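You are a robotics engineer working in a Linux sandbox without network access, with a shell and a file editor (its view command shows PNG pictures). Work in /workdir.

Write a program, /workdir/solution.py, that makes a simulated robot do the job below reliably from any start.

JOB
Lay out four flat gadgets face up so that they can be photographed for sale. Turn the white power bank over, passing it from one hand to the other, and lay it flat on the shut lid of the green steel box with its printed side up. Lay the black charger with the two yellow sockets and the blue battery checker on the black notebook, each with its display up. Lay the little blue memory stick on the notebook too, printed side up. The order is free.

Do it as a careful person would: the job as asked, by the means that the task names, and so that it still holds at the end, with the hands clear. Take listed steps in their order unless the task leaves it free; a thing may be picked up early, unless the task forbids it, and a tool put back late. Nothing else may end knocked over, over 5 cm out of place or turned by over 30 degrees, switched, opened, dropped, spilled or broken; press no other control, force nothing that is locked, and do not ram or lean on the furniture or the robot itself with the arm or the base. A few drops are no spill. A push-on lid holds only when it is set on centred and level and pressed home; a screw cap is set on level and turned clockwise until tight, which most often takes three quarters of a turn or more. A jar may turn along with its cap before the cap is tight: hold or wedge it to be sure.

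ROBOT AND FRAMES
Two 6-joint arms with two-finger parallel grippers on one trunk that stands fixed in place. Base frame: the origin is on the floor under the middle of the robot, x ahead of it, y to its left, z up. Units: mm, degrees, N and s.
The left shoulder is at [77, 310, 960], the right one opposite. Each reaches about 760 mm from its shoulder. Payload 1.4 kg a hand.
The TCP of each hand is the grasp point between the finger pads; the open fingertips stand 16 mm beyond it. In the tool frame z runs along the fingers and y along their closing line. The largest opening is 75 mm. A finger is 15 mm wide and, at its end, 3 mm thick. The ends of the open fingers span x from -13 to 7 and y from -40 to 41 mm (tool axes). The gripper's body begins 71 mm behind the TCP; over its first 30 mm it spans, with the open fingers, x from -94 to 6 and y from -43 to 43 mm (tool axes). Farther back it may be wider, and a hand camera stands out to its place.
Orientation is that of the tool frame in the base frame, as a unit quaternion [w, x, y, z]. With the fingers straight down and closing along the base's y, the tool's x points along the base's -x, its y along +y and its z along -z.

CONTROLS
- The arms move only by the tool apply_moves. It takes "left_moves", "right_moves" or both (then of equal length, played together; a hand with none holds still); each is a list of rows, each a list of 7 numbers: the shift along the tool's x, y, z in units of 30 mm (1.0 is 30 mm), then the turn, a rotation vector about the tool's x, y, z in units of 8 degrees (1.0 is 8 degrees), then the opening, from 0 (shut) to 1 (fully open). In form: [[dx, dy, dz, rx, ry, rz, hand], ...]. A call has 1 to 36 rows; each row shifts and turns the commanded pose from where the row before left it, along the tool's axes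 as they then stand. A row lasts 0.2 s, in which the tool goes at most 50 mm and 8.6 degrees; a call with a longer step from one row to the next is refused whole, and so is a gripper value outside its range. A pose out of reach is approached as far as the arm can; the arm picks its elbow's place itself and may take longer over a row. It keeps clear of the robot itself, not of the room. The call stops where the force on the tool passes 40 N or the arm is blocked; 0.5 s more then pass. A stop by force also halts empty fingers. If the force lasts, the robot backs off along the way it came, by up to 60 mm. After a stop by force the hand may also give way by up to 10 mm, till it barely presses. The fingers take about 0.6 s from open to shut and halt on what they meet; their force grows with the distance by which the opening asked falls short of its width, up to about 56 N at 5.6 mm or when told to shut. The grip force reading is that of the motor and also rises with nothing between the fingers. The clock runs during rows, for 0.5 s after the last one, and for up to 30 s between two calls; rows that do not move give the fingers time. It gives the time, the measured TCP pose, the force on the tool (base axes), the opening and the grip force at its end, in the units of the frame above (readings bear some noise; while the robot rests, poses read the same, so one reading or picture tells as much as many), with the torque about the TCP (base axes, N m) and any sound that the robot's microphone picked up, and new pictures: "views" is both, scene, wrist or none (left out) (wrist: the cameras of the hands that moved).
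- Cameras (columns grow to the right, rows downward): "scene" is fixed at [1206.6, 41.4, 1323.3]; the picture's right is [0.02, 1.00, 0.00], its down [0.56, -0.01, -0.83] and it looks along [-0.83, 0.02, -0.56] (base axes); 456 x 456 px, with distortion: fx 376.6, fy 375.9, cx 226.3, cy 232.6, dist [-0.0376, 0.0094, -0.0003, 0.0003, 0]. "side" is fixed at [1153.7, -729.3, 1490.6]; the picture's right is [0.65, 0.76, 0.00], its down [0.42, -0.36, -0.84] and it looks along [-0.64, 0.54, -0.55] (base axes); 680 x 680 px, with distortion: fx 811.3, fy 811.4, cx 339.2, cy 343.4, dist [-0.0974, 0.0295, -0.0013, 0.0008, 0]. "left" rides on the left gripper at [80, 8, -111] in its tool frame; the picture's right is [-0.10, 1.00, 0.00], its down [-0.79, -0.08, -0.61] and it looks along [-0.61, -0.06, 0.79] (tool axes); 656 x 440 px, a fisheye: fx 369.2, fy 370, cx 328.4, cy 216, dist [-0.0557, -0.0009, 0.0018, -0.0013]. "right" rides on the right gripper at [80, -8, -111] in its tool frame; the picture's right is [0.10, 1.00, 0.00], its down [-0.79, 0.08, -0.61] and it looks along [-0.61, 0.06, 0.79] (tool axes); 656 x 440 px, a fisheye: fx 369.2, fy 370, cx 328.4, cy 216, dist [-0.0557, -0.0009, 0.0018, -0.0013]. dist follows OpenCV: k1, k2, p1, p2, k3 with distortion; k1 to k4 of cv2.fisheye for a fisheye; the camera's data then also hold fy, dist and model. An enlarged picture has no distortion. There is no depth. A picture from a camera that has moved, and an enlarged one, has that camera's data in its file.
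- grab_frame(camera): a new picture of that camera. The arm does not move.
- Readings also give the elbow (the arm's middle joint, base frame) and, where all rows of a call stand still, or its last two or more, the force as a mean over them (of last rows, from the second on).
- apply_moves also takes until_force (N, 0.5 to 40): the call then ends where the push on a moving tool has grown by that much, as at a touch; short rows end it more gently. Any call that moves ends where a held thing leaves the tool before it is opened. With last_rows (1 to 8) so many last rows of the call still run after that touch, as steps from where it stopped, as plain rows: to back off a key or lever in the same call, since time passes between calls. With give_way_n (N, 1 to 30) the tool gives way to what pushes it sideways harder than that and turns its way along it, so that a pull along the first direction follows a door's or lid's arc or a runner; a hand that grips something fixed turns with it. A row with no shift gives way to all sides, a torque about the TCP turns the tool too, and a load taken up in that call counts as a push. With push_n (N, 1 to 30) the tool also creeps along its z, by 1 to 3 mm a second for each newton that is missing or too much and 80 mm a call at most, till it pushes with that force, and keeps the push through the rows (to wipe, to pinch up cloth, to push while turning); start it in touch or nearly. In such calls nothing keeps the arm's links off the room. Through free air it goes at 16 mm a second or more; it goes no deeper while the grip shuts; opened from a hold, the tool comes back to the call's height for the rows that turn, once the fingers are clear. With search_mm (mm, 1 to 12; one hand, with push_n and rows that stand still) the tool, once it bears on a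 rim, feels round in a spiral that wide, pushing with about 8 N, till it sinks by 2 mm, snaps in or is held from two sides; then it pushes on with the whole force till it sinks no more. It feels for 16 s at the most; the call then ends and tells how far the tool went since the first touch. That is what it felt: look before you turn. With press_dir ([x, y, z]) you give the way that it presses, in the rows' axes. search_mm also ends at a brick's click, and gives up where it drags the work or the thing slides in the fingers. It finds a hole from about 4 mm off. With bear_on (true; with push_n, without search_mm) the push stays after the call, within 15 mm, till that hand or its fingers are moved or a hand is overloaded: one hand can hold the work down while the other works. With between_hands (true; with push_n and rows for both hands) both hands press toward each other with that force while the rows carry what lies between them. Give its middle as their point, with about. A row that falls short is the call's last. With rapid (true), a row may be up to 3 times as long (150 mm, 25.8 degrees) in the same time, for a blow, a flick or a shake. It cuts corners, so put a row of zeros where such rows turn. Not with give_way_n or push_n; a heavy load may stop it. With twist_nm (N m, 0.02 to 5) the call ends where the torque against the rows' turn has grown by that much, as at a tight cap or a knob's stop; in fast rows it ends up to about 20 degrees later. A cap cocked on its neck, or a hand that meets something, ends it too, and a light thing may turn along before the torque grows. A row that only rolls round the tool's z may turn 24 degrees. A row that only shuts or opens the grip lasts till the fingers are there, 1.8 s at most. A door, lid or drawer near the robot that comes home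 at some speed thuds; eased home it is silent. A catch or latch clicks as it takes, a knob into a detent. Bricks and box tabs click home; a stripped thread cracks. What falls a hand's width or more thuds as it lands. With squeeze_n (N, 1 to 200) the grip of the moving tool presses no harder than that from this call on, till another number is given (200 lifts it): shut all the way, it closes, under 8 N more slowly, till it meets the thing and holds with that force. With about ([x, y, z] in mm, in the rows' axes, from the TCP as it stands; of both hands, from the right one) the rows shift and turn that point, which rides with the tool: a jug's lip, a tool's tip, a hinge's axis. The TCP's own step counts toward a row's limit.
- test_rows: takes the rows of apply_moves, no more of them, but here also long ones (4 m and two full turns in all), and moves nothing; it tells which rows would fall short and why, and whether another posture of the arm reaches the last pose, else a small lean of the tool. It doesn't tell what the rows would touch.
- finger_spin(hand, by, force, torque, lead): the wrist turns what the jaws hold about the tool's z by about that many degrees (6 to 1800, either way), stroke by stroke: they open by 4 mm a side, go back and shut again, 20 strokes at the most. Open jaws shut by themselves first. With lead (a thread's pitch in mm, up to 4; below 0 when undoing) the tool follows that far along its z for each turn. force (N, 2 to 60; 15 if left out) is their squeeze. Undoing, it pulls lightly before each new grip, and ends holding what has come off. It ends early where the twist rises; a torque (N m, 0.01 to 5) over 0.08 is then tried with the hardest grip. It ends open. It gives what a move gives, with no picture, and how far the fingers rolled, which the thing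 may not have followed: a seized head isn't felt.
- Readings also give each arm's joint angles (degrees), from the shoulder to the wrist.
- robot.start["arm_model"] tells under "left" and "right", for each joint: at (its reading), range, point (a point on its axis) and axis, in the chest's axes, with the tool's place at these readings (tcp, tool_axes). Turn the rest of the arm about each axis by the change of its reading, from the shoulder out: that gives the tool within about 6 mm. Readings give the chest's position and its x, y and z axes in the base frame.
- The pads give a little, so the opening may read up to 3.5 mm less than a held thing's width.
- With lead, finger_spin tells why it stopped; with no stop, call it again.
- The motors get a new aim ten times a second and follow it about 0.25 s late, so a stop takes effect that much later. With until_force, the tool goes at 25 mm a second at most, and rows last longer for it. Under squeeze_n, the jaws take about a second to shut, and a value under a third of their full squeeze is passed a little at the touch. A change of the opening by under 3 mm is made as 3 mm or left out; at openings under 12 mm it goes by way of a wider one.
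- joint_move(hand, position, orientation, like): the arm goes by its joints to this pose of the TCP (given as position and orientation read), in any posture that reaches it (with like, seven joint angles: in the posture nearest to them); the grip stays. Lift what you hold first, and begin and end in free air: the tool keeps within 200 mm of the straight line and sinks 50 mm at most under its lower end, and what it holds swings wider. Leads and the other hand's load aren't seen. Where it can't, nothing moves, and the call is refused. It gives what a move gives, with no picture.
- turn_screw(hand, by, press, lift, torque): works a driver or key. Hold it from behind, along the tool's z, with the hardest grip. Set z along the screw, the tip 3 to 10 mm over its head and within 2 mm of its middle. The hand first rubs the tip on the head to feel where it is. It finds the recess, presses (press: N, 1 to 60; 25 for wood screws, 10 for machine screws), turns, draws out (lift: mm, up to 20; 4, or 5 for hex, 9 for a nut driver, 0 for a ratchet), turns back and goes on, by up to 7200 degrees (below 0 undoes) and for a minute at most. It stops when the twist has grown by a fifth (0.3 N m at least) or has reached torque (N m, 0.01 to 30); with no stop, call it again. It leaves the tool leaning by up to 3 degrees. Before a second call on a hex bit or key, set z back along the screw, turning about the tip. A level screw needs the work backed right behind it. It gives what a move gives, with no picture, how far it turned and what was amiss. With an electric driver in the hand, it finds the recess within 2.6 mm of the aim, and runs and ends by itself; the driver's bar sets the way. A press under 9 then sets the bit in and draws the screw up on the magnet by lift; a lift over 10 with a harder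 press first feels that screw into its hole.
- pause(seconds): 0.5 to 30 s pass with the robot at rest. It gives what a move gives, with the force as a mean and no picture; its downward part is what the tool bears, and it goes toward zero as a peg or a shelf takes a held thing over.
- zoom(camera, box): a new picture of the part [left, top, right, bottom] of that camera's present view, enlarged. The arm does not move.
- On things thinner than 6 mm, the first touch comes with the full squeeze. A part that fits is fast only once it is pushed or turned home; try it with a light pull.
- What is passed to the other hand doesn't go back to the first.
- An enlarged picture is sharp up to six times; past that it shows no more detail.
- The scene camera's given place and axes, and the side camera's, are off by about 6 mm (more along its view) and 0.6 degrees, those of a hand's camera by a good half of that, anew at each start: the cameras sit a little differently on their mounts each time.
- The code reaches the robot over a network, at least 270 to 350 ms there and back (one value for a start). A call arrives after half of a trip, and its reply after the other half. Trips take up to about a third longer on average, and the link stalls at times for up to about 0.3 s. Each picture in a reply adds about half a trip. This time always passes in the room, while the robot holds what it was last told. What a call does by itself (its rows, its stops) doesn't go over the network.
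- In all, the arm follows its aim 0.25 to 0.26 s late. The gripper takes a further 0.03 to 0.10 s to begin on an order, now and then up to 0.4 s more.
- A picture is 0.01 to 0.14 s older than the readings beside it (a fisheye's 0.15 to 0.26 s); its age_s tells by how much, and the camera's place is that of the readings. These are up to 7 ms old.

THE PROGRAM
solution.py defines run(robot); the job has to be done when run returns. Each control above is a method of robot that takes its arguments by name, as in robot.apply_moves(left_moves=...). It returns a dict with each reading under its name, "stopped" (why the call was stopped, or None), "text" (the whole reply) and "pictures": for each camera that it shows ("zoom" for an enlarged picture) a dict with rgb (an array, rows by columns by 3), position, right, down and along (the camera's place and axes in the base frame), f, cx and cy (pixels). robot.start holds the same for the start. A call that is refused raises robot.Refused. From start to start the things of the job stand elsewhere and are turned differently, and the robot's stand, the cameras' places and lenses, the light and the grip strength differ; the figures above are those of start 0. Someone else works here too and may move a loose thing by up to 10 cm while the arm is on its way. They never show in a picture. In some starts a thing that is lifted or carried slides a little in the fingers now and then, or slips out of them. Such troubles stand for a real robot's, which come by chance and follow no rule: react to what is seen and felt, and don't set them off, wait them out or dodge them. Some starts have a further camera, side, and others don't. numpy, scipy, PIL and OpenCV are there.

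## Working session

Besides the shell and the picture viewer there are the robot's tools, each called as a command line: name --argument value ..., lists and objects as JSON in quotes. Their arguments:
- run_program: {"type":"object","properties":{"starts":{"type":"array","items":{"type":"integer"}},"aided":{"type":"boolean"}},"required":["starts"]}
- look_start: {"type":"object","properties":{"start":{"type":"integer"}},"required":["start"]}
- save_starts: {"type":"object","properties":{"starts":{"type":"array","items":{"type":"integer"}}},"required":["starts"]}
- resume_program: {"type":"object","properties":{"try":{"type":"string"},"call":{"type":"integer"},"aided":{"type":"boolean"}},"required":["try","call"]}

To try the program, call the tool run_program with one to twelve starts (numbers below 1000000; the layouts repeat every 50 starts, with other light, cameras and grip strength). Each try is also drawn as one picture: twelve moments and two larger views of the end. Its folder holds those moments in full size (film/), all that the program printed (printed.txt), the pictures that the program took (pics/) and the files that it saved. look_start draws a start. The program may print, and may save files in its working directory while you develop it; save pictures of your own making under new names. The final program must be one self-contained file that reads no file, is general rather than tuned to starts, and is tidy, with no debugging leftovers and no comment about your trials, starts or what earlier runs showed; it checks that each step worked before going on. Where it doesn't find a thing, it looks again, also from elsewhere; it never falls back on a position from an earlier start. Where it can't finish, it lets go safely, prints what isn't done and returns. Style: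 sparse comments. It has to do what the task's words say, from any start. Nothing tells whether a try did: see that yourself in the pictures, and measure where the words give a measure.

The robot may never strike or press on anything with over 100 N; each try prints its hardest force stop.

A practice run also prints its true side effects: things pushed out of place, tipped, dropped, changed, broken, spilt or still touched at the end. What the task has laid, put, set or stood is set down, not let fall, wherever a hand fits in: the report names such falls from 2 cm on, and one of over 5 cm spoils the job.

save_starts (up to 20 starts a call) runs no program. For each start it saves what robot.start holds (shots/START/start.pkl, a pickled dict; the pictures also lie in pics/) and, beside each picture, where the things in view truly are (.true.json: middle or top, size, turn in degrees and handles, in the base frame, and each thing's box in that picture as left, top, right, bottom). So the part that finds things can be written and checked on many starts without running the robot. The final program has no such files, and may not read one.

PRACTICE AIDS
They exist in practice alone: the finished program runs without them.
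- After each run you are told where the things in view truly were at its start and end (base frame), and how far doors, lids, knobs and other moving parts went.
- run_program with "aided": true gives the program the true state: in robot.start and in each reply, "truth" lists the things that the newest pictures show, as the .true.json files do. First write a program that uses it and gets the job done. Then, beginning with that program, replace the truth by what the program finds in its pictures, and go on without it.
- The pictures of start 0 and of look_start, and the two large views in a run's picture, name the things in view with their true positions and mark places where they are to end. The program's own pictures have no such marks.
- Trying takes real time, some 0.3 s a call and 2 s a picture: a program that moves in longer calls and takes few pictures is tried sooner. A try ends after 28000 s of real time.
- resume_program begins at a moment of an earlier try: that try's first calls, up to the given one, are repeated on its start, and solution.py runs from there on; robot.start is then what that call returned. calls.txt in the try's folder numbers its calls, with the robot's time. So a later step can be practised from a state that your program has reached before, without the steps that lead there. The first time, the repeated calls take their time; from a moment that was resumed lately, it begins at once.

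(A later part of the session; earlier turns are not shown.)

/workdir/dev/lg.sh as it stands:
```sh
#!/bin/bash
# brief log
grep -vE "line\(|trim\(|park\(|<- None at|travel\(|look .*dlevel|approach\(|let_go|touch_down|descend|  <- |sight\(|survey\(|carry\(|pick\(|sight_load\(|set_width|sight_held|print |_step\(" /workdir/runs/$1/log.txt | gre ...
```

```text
truly, at the start (base frame, mm): power bank middle [429.0, 142.0, 728.0], turned 87.0 degrees; battery box lid middle [419.0, 298.0, 792.0], turned to -0.0 degrees (shut 0.0, open 105.0); black dual charger middle [353.0, -165.0, 736.0], turned 167.0 degrees; notebook middle [577.0, -16.0, 726.0], turned 93.0 degrees; blue battery checker middle [385.0, -64.0, 729.0], turned -104.0 degrees; usb stick middle [502.0, -332.0, 724.0], turned -87.0 degrees; dual charger store key middle [319.0, -142.0, 753.0], slid to -0.0 (shut 0.0, open 2.0); dual charger start key middle [317.0, -151.0, 753.0], slid to -0.0 (shut 0.0, open 2.0); dual charger current roller middle [313.0, -170.0, 751.0], turned to -0.0 degrees (shut 0.0, open 360.0); dual charger left socket middle [374.0, -140.0, 734.0], slid to -0.0 (shut 0.0, open 0.0); dual charger right socket middle [346.0, -133.0, 734.0], slid to -0.0 (shut 0.0, open 0.0); dual charger power inlet middle [327.0, -189.0, 734.0], slid to -0.0 (shut 0.0, open 0.0); battery checker socket middle [361.0, -58.0, 729.0], slid to -0.0 (shut 0.0, open 0.0); battery box catch middle [420.0, 217.0, 799.0], turned to 0.0 degrees (shut 0.0, open 90.0); green steel battery box middle [420.0, 294.0, 757.0], turned 0.0 degrees; steel parts dish middle [605.0, -235.0, 741.0], turned -90.0 degrees
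truly, at the end (base frame, mm): power bank middle [413.0, 301.0, 801.0], turned -88.0 degrees; battery box lid middle [419.0, 298.0, 792.0], turned to -0.0 degrees (shut 0.0, open 105.0); black dual charger middle [520.0, -19.0, 749.0], turned 93.0 degrees; notebook middle [577.0, -16.0, 726.0], turned 93.0 degrees; blue battery checker middle [607.0, 1.0, 742.0], turned -177.0 degrees; usb stick middle [609.0, -58.0, 737.0], turned 3.0 degrees; battery box catch middle [420.0, 217.0, 799.0], turned to 0.0 degrees (shut 0.0, open 90.0); green steel battery box middle [420.0, 294.0, 757.0], turned 0.0 degrees; kitchen scale middle [380.0, -500.0, 729.0], turned -90.0 degrees; kitchen scale tare button middle [294.0, -555.0, 739.0], slid to -0.0 (shut 0.0, open 2.0); blue flight battery middle [601.0, 328.0, 733.0], turned 3.0 degrees; green flight battery middle [601.0, 262.0, 733.0], turned -2.0 degrees; orange flight battery middle [601.0, 198.0, 733.0], turned 1.0 degrees; dual charger current roller middle [504.0, 18.0, 764.0], turned to -0.0 degrees (shut 0.0, open 360.0); steel parts dish middle [605.0, -235.0, 741.0], turned -90.0 degrees
truly, parts that move: battery box lid turns from 0 (shut) to 105 (open) degrees: -0 at the start, -0 to -0 on the way, -0 at the end; dual charger store key slides from 0 (shut) to 2 (open) mm: -0 at the start, -0 to -0 on the way, -0 at the end; dual charger start key slides from 0 (shut) to 2 (open) mm: -0 at the start, -0 to -0 on the way, -0 at the end; dual charger current roller turns from 0 (shut) to 360 (open) degrees: -0 at the start, -0 to -0 on the way, -0 at the end; dual charger left socket slides from 0 (shut) to 0 (open) mm: -0 at the start, -0 to 0.3 on the way, -0 at the end; dual charger right socket slides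 from 0 (shut) to 0 (open) mm: -0 at the start, -0 to 0.3 on the way, -0 at the end; dual charger power inlet slides from 0 (shut) to 0 (open) mm: -0 at the start, -0 to -0 on the way, -0 at the end; battery checker socket slides from 0 (shut) to 0 (open) mm: -0 at the start, -0 to 0.3 on the way, -0 at the end
Setback: the checker was moved
Done: all four things lie in their places.
calls 160 t 262

start 204: the program ran to its end; ended at 360 s after 194 calls; force stops 0; side effects: none; picture: runs/023_start204/film.png
truly, at the start (base frame, mm): power bank middle [429.0, 92.0, 728.0], turned 87.0 degrees; battery box lid middle [419.0, 248.0, 792.0], turned to -0.0 degrees (shut 0.0, open 105.0); black dual charger middle [318.0, -269.0, 736.0], turned 61.0 degrees; notebook middle [587.0, -102.0, 726.0], turned 82.0 degrees; blue battery checker middle [309.0, -1.0, 729.0], turned -129.0 degrees; usb stick middle [408.0, -366.0, 724.0], turned -155.0 degrees; dual charger current roller middle [324.0, -229.0, 751.0], turned to -0.0 degrees (shut 0.0, open 360.0); dual charger power inlet middle [302.0, -238.0, 734.0], slid to -0.0 (shut 0.0, open 0.0); dual charger right socket middle [350.0, -271.0, 734.0], slid to -0.0 (shut 0.0, open 0.0); dual charger left socket middle [337.0, -296.0, 734.0], slid to -0.0 (shut 0.0, open 0.0); green steel battery box middle [420.0, 244.0, 757.0], turned 0.0 degrees; battery box catch middle [420.0, 167.0, 799.0], turned to 0.0 degrees (shut 0.0, open 90.0); battery checker socket middle [290.0, 15.0, 729.0], slid to -0.0 (shut 0.0, open 0.0); mug middle [585.0, 510.0, 767.0], turned 30.0 degrees; steel parts dish middle [605.0, -285.0, 741.0], turned -90.0 degrees; sponge middle [585.0, 400.0, 736.0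]
truly, at the end (base frame, mm): power bank middle [417.0, 254.0, 801.0], turned -90.0 degrees; battery box lid middle [419.0, 248.0, 792.0], turned to -0.0 degrees (shut 0.0, open 105.0); black dual charger middle [612.0, -126.0, 749.0], turned -8.0 degrees; notebook middle [587.0, -102.0, 726.0], turned 82.0 degrees; blue battery checker middle [518.0, -108.0, 742.0], turned 82.0 degrees; usb stick middle [538.0, -41.0, 737.0], turned 172.0 degrees; battery box catch middle [420.0, 167.0, 799.0], turned to 0.0 degrees (shut 0.0, open 90.0); green steel battery box middle [420.0, 244.0, 757.0], turned 0.0 degrees; kitchen scale middle [380.0, -550.0, 729.0], turned -90.0 degrees; kitchen scale tare button middle [294.0, -605.0, 739.0], slid to -0.0 (shut 0.0, open 2.0); blue flight battery middle [601.0, 278.0, 733.0], turned 3.0 degrees; battery checker socket middle [542.0, -112.0, 742.0], slid to -0.0 (shut 0.0, open 0.0); green flight battery middle [601.0, 212.0, 733.0], turned -2.0 degrees; sponge middle [585.0, 400.0, 736.0]
truly, parts that move: battery box lid turns from 0 (shut) to 105 (open) degrees: -0 at the start, -0 to -0 on the way, -0 at the end; dual charger current roller turns from 0 (shut) to 360 (open) degrees: -0 at the start, -0 to -0 on the way, -0 at the end; dual charger power inlet slides from 0 (shut) to 0 (open) mm: -0 at the start, -0 to -0 on the way, -0 at the end; dual charger right socket slides from 0 (shut) to 0 (open) mm: -0 at the start, -0 to 0.3 on the way, -0 at the end; dual charger left socket slides from 0 (shut) to 0 (open) mm: -0 at the start, -0 to 0.3 on the way, -0 at the end; battery box catch turns from 0 (shut) to 90 (open) degrees: 0 at the start, 0 to 0 on the way, 0 at the end; battery checker socket slides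 from 0 (shut) to 0 (open) mm: -0 at the start, -0 to 0.3 on the way, -0 at the end; kitchen scale tare button slides from 0 (shut) to 2 (open) mm: -0 at the start, -0 to -0 on the way, -0 at the end
Setback: the right arm was stopped: stopped in row 6 (right hand): the held thing left the tool; the commanded pose is now the measured one
Done: all four things lie in their places.
calls 194 t 359

start 205: the program ran to its end; ended at 227 s after 143 calls; force stops 0; side effects: none; picture: runs/023_start205/film.png
truly, at the start (base frame, mm): power bank middle [379.0, 42.0, 728.0], turned 87.0 degrees; battery box lid middle [369.0, 198.0, 792.0], turned to -0.0 degrees (shut 0.0, open 105.0); black dual charger middle [257.0, -255.0, 736.0], turned -48.0 degrees; notebook middle [476.0, -105.0, 726.0], turned -81.0 degrees; blue battery checker middle [291.0, -136.0, 729.0], turned 16.0 degrees; usb stick middle [394.0, -320.0, 724.0], turned 95.0 degrees; battery box catch middle [370.0, 117.0, 799.0], turned to 0.0 degrees (shut 0.0, open 90.0); dual charger current roller middle [293.0, -274.0, 751.0], turned to -0.0 degrees (shut 0.0, open 360.0); dual charger start key middle [278.0, -287.0, 753.0], slid to -0.0 (shut 0.0, open 2.0); dual charger store key middle [271.0, -293.0, 753.0], slid to -0.0 (shut 0.0, open 2.0); green steel battery box middle [370.0, 194.0, 757.0], turned 0.0 degrees; dual charger power inlet middle [292.0, -250.0, 734.0], slid to -0.0 (shut 0.0, open 0.0); battery checker socket middle [298.0, -160.0, 729.0], slid to -0.0 (shut 0.0, open 0.0); orange flight battery middle [551.0, 98.0, 733.0], turned 1.0 degrees; purple flight battery middle [551.0, 32.0, 733.0], turned -4.0 degrees; green flight battery middle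 [551.0, 162.0, 733.0], turned -2.0 degrees
truly, at the end (base frame, mm): power bank middle [364.0, 205.0, 801.0], turned -90.0 degrees; battery box lid middle [369.0, 198.0, 792.0], turned to -0.0 degrees (shut 0.0, open 105.0); black dual charger middle [529.0, -101.0, 749.0], turned -81.0 degrees; notebook middle [476.0, -105.0, 726.0], turned -81.0 degrees; blue battery checker middle [428.0, -81.0, 742.0], turned 9.0 degrees; usb stick middle [443.0, -162.0, 737.0], turned 9.0 degrees; green steel battery box middle [370.0, 194.0, 757.0], turned 0.0 degrees; battery box catch middle [370.0, 117.0, 799.0], turned to 0.0 degrees (shut 0.0, open 90.0); battery checker socket middle [432.0, -106.0, 742.0], slid to -0.0 (shut 0.0, open 0.0); dual charger store key middle [520.0, -141.0, 766.0], slid to -0.0 (shut 0.0, open 2.0); sponge middle [535.0, 350.0, 736.0]; mug middle [535.0, 460.0, 767.0], turned 30.0 degrees; dual charger right socket middle [502.0, -119.0, 747.0], slid to -0.0 (shut 0.0, open 0.0); dual charger start key middle [530.0, -139.0, 766.0], slid to -0.0 (shut 0.0, open 2.0); blue flight battery middle [551.0, 228.0, 733.0], turned 3.0 degrees; kitchen scale middle [330.0, -600.0, 729.0], turned -90.0 degrees
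truly, parts that move: battery box lid turns from 0 (shut) to 105 (open) degrees: -0 at the start, -0 to -0 on the way, -0 at the end; battery box catch turns from 0 (shut) to 90 (open) degrees: 0 at the start, 0 to 0 on the way, 0 at the end; dual charger current roller turns from 0 (shut) to 360 (open) degrees: -0 at the start, -0 to -0 on the way, -0 at the end; dual charger start key slides from 0 (shut) to 2 (open) mm: -0 at the start, -0 to -0 on the way, -0 at the end; dual charger store key slides from 0 (shut) to 2 (open) mm: -0 at the start, -0 to -0 on the way, -0 at the end; dual charger power inlet slides from 0 (shut) to 0 (open) mm: -0 at the start, -0 to -0 on the way, -0 at the end; battery checker socket slides from 0 (shut) to 0 (open) mm: -0 at the start, -0 to 0.3 on the way, -0 at the end; dual charger right socket slides from 0 (shut) to 0 (open) mm: -0 at the start, -0 to -0 on the way, -0 at the end
Done: all four things lie in their places.
calls 143 t 223

start 206: the program ran to its end; ended at 237 s after 145 calls; force stops 0; side effects: none; picture: runs/023_start206/film.png
truly, at the start (base frame, mm): power bank middle [429.0, 92.0, 728.0], turned 87.0 degrees; battery box lid middle [419.0, 248.0, 792.0], turned to -0.0 degrees (shut 0.0, open 105.0); black dual charger middle [367.0, -241.0, 736.0], turned -58.0 degrees; notebook middle [576.0, -83.0, 726.0], turned -7.0 degrees; blue battery checker middle [345.0, -81.0, 729.0], turned 19.0 degrees; usb stick middle [478.0, -392.0, 724.0], turned -24.0 degrees; dual charger current roller middle [399.0, -266.0, 751.0], turned to -0.0 degrees (shut 0.0, open 360.0); dual charger power inlet middle [402.0, -242.0, 734.0], slid to -0.0 (shut 0.0, open 0.0); battery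 checker socket middle [353.0, -104.0, 729.0], slid to -0.0 (shut 0.0, open 0.0); green steel battery box middle [420.0, 244.0, 757.0], turned 0.0 degrees; battery box catch middle [420.0, 167.0, 799.0], turned to 0.0 degrees (shut 0.0, open 90.0); mug middle [585.0, 510.0, 767.0], turned 30.0 degrees; sponge middle [585.0, 400.0, 736.0]; steel parts dish middle [605.0, -285.0, 741.0], turned -90.0 degrees; water bottle middle [585.0, 630.0, 826.0], turned -90.0 degrees; blue flight battery middle [601.0, 278.0, 733.0], turned 3.0 degrees
truly, at the end (base frame, mm): power bank middle [419.0, 255.0, 801.0], turned -90.0 degrees; battery box lid middle [419.0, 248.0, 792.0], turned to -0.0 degrees (shut 0.0, open 105.0); black dual charger middle [581.0, -41.0, 749.0], turned -7.0 degrees; notebook middle [576.0, -83.0, 726.0], turned -7.0 degrees; blue battery checker middle [586.0, -134.0, 742.0], turned -97.0 degrees; usb stick middle [526.0, -134.0, 737.0], turned 83.0 degrees; battery box catch middle [420.0, 167.0, 799.0], turned to 0.0 degrees (shut 0.0, open 90.0); green steel battery box middle [420.0, 244.0, 757.0], turned 0.0 degrees; kitchen scale middle [380.0, -550.0, 729.0], turned -90.0 degrees; kitchen scale tare button middle [294.0, -605.0, 739.0], slid to -0.0 (shut 0.0, open 2.0); blue flight battery middle [601.0, 278.0, 733.0], turned 3.0 degrees; battery checker socket middle [561.0, -131.0, 742.0], slid to -0.0 (shut 0.0, open 0.0); sponge middle [585.0, 400.0, 736.0]; green flight battery middle [601.0, 212.0, 733.0], turned -2.0 degrees; steel parts dish middle [605.0, -285.0, 741.0], turned -90.0 degrees
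truly, parts that move: battery box lid turns from 0 (shut) to 105 (open) degrees: -0 at the start, -0 to -0 on the way, -0 at the end; dual charger current roller turns from 0 (shut) to 360 (open) degrees: -0 at the start, -0 to -0 on the way, -0 at the end; dual charger power inlet slides from 0 (shut) to 0 (open) mm: -0 at the start, -0 to -0 on the way, -0 at the end; battery checker socket slides from 0 (shut) to 0 (open) mm: -0 at the start, -0 to 0.3 on the way, -0 at the end; battery box catch turns from 0 (shut) to 90 (open) degrees: 0 at the start, 0 to 0 on the way, 0 at the end; kitchen scale tare button slides from 0 (shut) to 2 (open) mm: -0 at the start, -0 to -0 on the way, -0 at the end; dual charger store key slides from 0 (shut) to 2 (open) mm: -0 at the start, -0 to -0 on the way, -0 at the end; dual charger start key slides from 0 (shut) to 2 (open) mm: -0 at the start, -0 to -0 on the way, -0 at the end
Done: all four things lie in their places.
calls 145 t 232

start 207: the program ran to its end; ended at 229 s after 147 calls; force stops 0; side effects: none; picture: runs/023_start207/film.png
truly, at the start (base frame, mm): power bank middle [430.0, 43.0, 728.0], turned 87.0 degrees; battery box lid middle [419.0, 198.0, 792.0], turned to -0.0 degrees (shut 0.0, open 105.0); black dual charger middle [318.0, -284.0, 736.0], turned -170.0 degrees; notebook middle [579.0, -136.0, 726.0], turned 0.0 degrees; blue battery checker middle [321.0, -12.0, 729.0], turned 57.0 degrees; usb stick middle [454.0, -332.0, 724.0], turned 165.0 degrees; dual charger store key middle [278.0, -276.0, 753.0], slid to -0.0 (shut 0.0, open 2.0); dual charger left socket middle [327.0, -253.0, 734.0], slid to -0.0 (shut 0.0, open 0.0); dual charger start key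 middle [280.0, -285.0, 753.0], slid to -0.0 (shut 0.0, open 2.0); dual charger right socket middle [299.0, -257.0, 734.0], slid to -0.0 (shut 0.0, open 0.0); dual charger current roller middle [283.0, -304.0, 751.0], turned to -0.0 degrees (shut 0.0, open 360.0); battery checker socket middle [342.0, -26.0, 729.0], slid to -0.0 (shut 0.0, open 0.0); green steel battery box middle [420.0, 194.0, 757.0], turned 0.0 degrees; lid middle [585.0, 580.0, 930.0], turned -90.0 degrees; battery box catch middle [420.0, 117.0, 799.0], turned to 0.0 degrees (shut 0.0, open 90.0); mug middle [585.0, 460.0, 767.0], turned 30.0 degrees
truly, at the end (base frame, mm): power bank middle [418.0, 204.0, 801.0], turned -90.0 degrees; battery box lid middle [419.0, 198.0, 792.0], turned to -0.0 degrees (shut 0.0, open 105.0); black dual charger middle [559.0, -97.0, 749.0], turned 90.0 degrees; notebook middle [580.0, -136.0, 726.0], turned 1.0 degrees; blue battery checker middle [604.0, -193.0, 742.0], turned 1.0 degrees; usb stick middle [537.0, -196.0, 737.0], turned 91.0 degrees; battery box catch middle [420.0, 117.0, 799.0], turned to 0.0 degrees (shut 0.0, open 90.0); green steel battery box middle [420.0, 194.0, 757.0], turned 0.0 degrees; kitchen scale middle [380.0, -600.0, 729.0], turned -90.0 degrees; kitchen scale tare button middle [294.0, -655.0, 739.0], slid to -0.0 (shut 0.0, open 2.0); sponge middle [585.0, 350.0, 736.0]; mug middle [585.0, 460.0, 767.0], turned 30.0 degrees; dual charger power inlet middle [530.0, -77.0, 747.0], slid to -0.0 (shut 0.0, open 0.0)
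truly, parts that move: battery box lid turns from 0 (shut) to 105 (open) degrees: -0 at the start, -0 to -0 on the way, -0 at the end; dual charger store key slides from 0 (shut) to 2 (open) mm: -0 at the start, -0 to -0 on the way, -0 at the end; dual charger left socket slides from 0 (shut) to 0 (open) mm: -0 at the start, -0 to 0.3 on the way, -0 at the end; dual charger start key slides from 0 (shut) to 2 (open) mm: -0 at the start, -0 to -0 on the way, -0 at the end; dual charger right socket slides from 0 (shut) to 0 (open) mm: -0 at the start, -0 to 0.3 on the way, -0 at the end; dual charger current roller turns from 0 (shut) to 360 (open) degrees: -0 at the start, -0 to -0 on the way, -0 at the end; battery checker socket slides from 0 (shut) to 0 (open) mm: -0 at the start, -0 to 0.3 on the way, -0 at the end; battery box catch turns from 0 (shut) to 90 (open) degrees: 0 at the start, 0 to 0 on the way, 0 at the end
Done: all four things lie in their places.
calls 147 t 224

start 208: the program ran to its end; ended at 248 s after 159 calls; force stops 0; side effects: none; picture: runs/023_start208/film.png
truly, at the start (base frame, mm): power bank middle [429.0, 42.0, 728.0], turned 87.0 degrees; battery box lid middle [419.0, 198.0, 792.0], turned to -0.0 degrees (shut 0.0, open 105.0); black dual charger middle [332.0, -327.0, 736.0], turned -90.0 degrees; notebook middle [657.0, -121.0, 726.0], turned -74.0 degrees; blue battery checker middle [326.0, -34.0, 729.0], turned 8.0 degrees; usb stick middle [416.0, -419.0, 724.0], turned -8.0 degrees; dual charger left socket middle [302.0, -313.0, 734.0], slid to -0.0 (shut 0.0, open 0.0); dual charger store key middle [317.0, -365.0, 753.0], slid to -0.0 (shut 0.0, open 2.0); dual charger start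 key middle [326.0, -365.0, 753.0], slid to -0.0 (shut 0.0, open 2.0); dual charger current roller middle [346.0, -365.0, 751.0], turned to -0.0 degrees (shut 0.0, open 360.0); dual charger right socket middle [302.0, -341.0, 734.0], slid to -0.0 (shut 0.0, open 0.0); dual charger power inlet middle [361.0, -347.0, 734.0], slid to -0.0 (shut 0.0, open 0.0); battery checker socket middle [329.0, -58.0, 729.0], slid to -0.0 (shut 0.0, open 0.0); lid middle [585.0, 580.0, 930.0], turned -90.0 degrees; green steel battery box middle [420.0, 194.0, 757.0], turned 0.0 degrees; mug middle [585.0, 460.0, 767.0], turned 30.0 degrees
truly, at the end (base frame, mm): power bank middle [414.0, 205.0, 801.0], turned -89.0 degrees; battery box lid middle [419.0, 198.0, 792.0], turned to -0.0 degrees (shut 0.0, open 105.0); black dual charger middle [704.0, -143.0, 749.0], turned 16.0 degrees; notebook middle [657.0, -121.0, 726.0], turned -74.0 degrees; blue battery checker middle [593.0, -95.0, 742.0], turned 16.0 degrees; usb stick middle [612.0, -175.0, 737.0], turned 16.0 degrees; battery box catch middle [420.0, 117.0, 799.0], turned to 0.0 degrees (shut 0.0, open 90.0); green steel battery box middle [420.0, 194.0, 757.0], turned 0.0 degrees; kitchen scale middle [380.0, -600.0, 729.0], turned -90.0 degrees; kitchen scale tare button middle [294.0, -655.0, 739.0], slid to -0.0 (shut 0.0, open 2.0); sponge middle [585.0, 350.0, 736.0]; mug middle [585.0, 460.0, 767.0], turned 30.0 degrees; blue flight battery middle [601.0, 228.0, 733.0], turned 3.0 degrees
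truly, parts that move: battery box lid turns from 0 (shut) to 105 (open) degrees: -0 at the start, -0 to -0 on the way, -0 at the end; dual charger left socket slides from 0 (shut) to 0 (open) mm: -0 at the start, -0 to 0.3 on the way, -0 at the end; dual charger store key slides from 0 (shut) to 2 (open) mm: -0 at the start, -0 to -0 on the way, -0 at the end; dual charger start key slides from 0 (shut) to 2 (open) mm: -0 at the start, -0 to -0 on the way, -0 at the end; dual charger current roller turns from 0 (shut) to 360 (open) degrees: -0 at the start, -0 to -0 on the way, -0 at the end; dual charger right socket slides from 0 (shut) to 0 (open) mm: -0 at the start, -0 to -0 on the way, -0 at the end; dual charger power inlet slides from 0 (shut) to 0 (open) mm: -0 at the start, -0 to -0 on the way, -0 at the end; battery checker socket slides from 0 (shut) to 0 (open) mm: -0 at the start, -0 to 0.3 on the way, -0 at the end
Setback: the checker was moved
Done: all four things lie in their places.
calls 159 t 244
```

```bash
cd /workdir; grep -n "print" runs/023_start178/log.txt | head -50; dev/lg.sh 023_start178 200 | head -150
```

```text
17:  11    4.8     print power bank True 0.002
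18:  12    4.8     print memory stick True 0.355
81:  41   64.7     print power bank True 0.003
82:  42   64.7     print memory stick True 0.348
120:  60   93.1     print power bank True 0.001
121:  61   93.1     print memory stick True 0.349
166:  86  132.5     print power bank True 0.002
167:  87  132.5     print memory stick True 0.268
211: 110  169.6     print power bank True 0.002
212: 111  169.6     print memory stick True 0.261
223: 113  178.5           print power bank True 0.064
235: 123  186.8     print power bank True 0.005
236: 124  186.8     print memory stick True 0.267
247: 126  195.6           print power bank True 0.004
269: 143  219.3     print power bank True 0.002
270: 144  219.3     print memory stick True 0.264
280: 146  227.7           print power bank True -0.000
354: 187  294.5     print power bank True 0.146
355: 188  294.5     print memory stick True 0.267
8 register(left)
9 settle checker [294.5 11.0 729.0 y26.4] -> ([302.0 15.1 729.0 y26.0], 1.07)
9 settle memory stick [428.7 -427.8 724.5 y151.5] -> ([491.6 -409.1 724.5 y146.3], -0.30)
9 settle charger [309.2 -226.7 736.5 y-80.6] -> ([319.9 -205.4 736.5 y-76.8], 0.14)
9 register(right)
10 settle checker [294.5 11.0 729.0 y26.4] -> ([299.2 2.8 729.0 y26.0], 0.99)
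10 settle memory stick [428.7 -427.8 724.5 y151.5] -> ([438.1 -438.3 724.5 y155.3], 0.23)
10 settle charger [309.2 -226.7 736.5 y-80.6] -> ([315.3 -235.6 736.5 y-80.2], 1.14)
12 plan_gadget((left, right), (charger, checker, memory stick)) -> Carry(charger,right,cost 0.4,to [577.6 -134.3 749.5 y82.3],grasp <2.7 -0.0 7.1 az180.0 t10.0 r0.0>,notebook) 
14 look right NO LEVEL
14 settle charger [309.2 -226.7 736.5 y-80.6] -> ([304.4 -228.0 736.5 y-79.6], 0.77)
16 settle charger [304.4 -228.0 736.5 y-79.6] -> ([306.1 -231.8 736.5 y-80.2], 1.19)
18 settle charger [304.4 -228.0 736.5 y-80.2] -> ([304.2 -228.3 736.5 y-80.2], 1.19)
22 SLID charger [ 4. -0. -5.  0.  2.  0.]
22 lay(right, [577.6 -134.3 749.5 y82.3], notebook)
24 SLID charger [ 1.  0.  8.  0.  4. -0.]
24 follow_support(right, notebook)
25 settle notebook [559.8 -131.9 726.5 y-7.7] -> ([561.4 -132.2 726.5 y-7.6], 0.77)
27 follow_support(right, notebook)
28 settle notebook [559.8 -131.9 726.5 y-7.7] -> ([561.5 -132.2 726.5 y-7.6], 0.76)
39 settle charger [577.6 -134.3 749.5 y82.3] -> ([580.2 -130.3 749.5 y83.7], 0.62)
39 register(left)
40 settle checker [294.5 11.0 729.0 y26.4] -> ([294.6 10.8 729.0 y26.0], 1.06)
40 settle memory stick [428.8 -427.9 724.5 y151.7] -> ([491.6 -409.1 724.5 y146.5], -0.30)
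40 settle charger [577.4 -151.0 749.5 y82.6] -> ([577.7 -152.8 749.5 y81.0], 0.60)
42 plan_gadget((left, right), (checker, memory stick)) -> Carry(memory stick,right,cost 0.3,to [499.7 -172.2 737.5 y172.3],grasp <3.0 -0.0 12.5 az180.0 t-0.0 r0.0>,notebook) 
44 settle memory stick [428.8 -427.9 724.5 y151.7] -> ([427.4 -418.4 724.5 y152.1], 1.00)
46 settle memory stick [428.8 -427.9 724.5 y152.1] -> ([428.6 -425.5 724.5 y153.2], 1.00)
49 recover()
58 register(left)
59 settle checker [294.5 11.0 729.0 y26.4] -> ([294.9 10.9 729.0 y26.0], 1.06)
59 settle memory stick [428.2 -427.9 724.5 y153.3] -> ([490.5 -407.3 724.5 y148.1], -0.30)
59 settle charger [577.4 -150.7 749.5 y82.6] -> ([577.7 -152.3 749.5 y81.4], 0.61)
61 plan_gadget((left, right), (checker, memory stick)) -> Carry(memory stick,right,cost 1.1,to [499.8 -172.3 737.5 y172.4],grasp <8.0 -0.0 13.0 az180.0 t-27.0 r0.0>,notebook) 
63 settle memory stick [428.2 -427.9 724.5 y153.3] -> ([421.9 -426.3 724.5 y151.9], 0.93)
66 settle memory stick [428.2 -427.9 724.5 y151.9] -> ([426.1 -426.7 724.5 y152.3], 0.93)
71 lay(right, [499.8 -172.3 737.5 y172.4], notebook)
73 follow_support(right, notebook)
74 settle notebook [559.7 -131.9 726.5 y172.4] -> ([561.5 -132.3 726.5 y172.3], 0.84)
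87 plan_gadget((left, right), (checker)) -> Carry(checker,right,cost 0.2,to [496.7 -105.2 742.0 y82.4],grasp <-3.0 0.0 9.5 az-0.0 t-0.0 r0.0>,notebook) 
89 settle checker [294.5 11.0 729.0 y26.4] -> ([287.4 9.7 729.0 y26.0], 1.11)
91 settle checker [294.5 11.0 729.0 y26.0] -> ([293.7 10.9 729.0 y26.4], 1.12)
95 lay(right, [496.7 -105.2 742.0 y82.4], notebook)
97 follow_support(right, notebook)
98 settle notebook [559.7 -131.8 726.5 y172.4] -> ([561.4 -132.3 726.5 y172.3], 0.82)
109 settle memory stick [508.4 -174.8 737.5 y170.4] -> ([508.5 -175.0 737.5 y170.9], 0.80)
111 plan_slide((right), power bank) -> (right, <422.5 45.9 752.0 az-60.0 t-0.0 r0.0>, [-20. -20.   0.]) 
111 slide(power bank, right, <422.5 45.9 752.0 az-60.0 t-0.0 r0.0>, [-20. -20.   0.])
113 settle power bank [422.5 45.9 728.0 y-2.8] -> ([424.9 51.6 728.0 y-2.8], 0.99)
113 !! sight: Setback the power bank lies the other way up
113 recover()
124 plan_slide((right), power bank) -> (right, <419.9 45.9 752.6 az-0.0 t-10.0 r0.0>, [-20. -20.   0.]) 
124 slide(power bank, right, <419.9 45.9 752.6 az-0.0 t-10.0 r0.0>, [-20. -20.   0.])
126 settle power bank [422.5 45.9 728.0 y-2.8] -> ([419.1 47.3 728.0 y-2.8], 0.94)
128 settle power bank [422.5 45.9 728.0 y-2.8] -> ([421.5 46.5 728.0 y-2.7], 0.91)
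146 settle power bank [399.8 25.1 728.0 y-2.6] -> ([403.3 23.5 728.0 y-2.7], 0.97)
148 settle power bank [399.8 25.1 728.0 y-2.7] -> ([401.1 24.1 728.0 y-2.8], 0.93)
151 settle power bank [399.8 25.1 728.0 y-2.8] -> ([401.6 25.0 728.0 y-2.8], 0.94)
155 pass_over(power bank)
155 plan_pass(power bank, right, ([-27.1  -0.  -10.5] [ 31.3   0.  177.3]), left, <14.2 0.0 10.1 az-0.0 t-25.0 r0.0>) -> ([440. -20. 910.] [-89.4  11.8  11.8]) 
158 held [ 8.9 -1.9  6.8  0.5 -0.1 -0.4] 0.60
158 take_over(power bank, ([449.4 -11.5 908.4] [-89.   11.8  11.6]), <14.2 0.0 10.1 az-0.0 t-25.0 r0.0>)
160 held [0.  1.9 0.4 0.  0.4 0.4] 0.49
163 held [-0.  -0.8  0.2 -0.   0.2 -0.5] 0.44
169 lay(left, [413.3 209.5 802.0 y-0.0], box)
171 SLID power bank [-4.  0. -8.  0. -3.  0.]
171 follow_support(left, box)
172 settle box [413.3 204.5 756.5 y-0.0] -> ([413.5 203.7 756.5 y-0.0], 0.88)
174 follow_support(left, box)
175 settle box [413.3 204.5 756.5 y-0.0] -> ([413.6 203.8 756.5 y0.1], 0.86)
186 settle memory stick [508.5 -175.0 737.5 y170.7] -> ([508.5 -175.0 737.5 y170.7], 0.80)
188 recover()
188 run() -> None 
188 cpu 33
```

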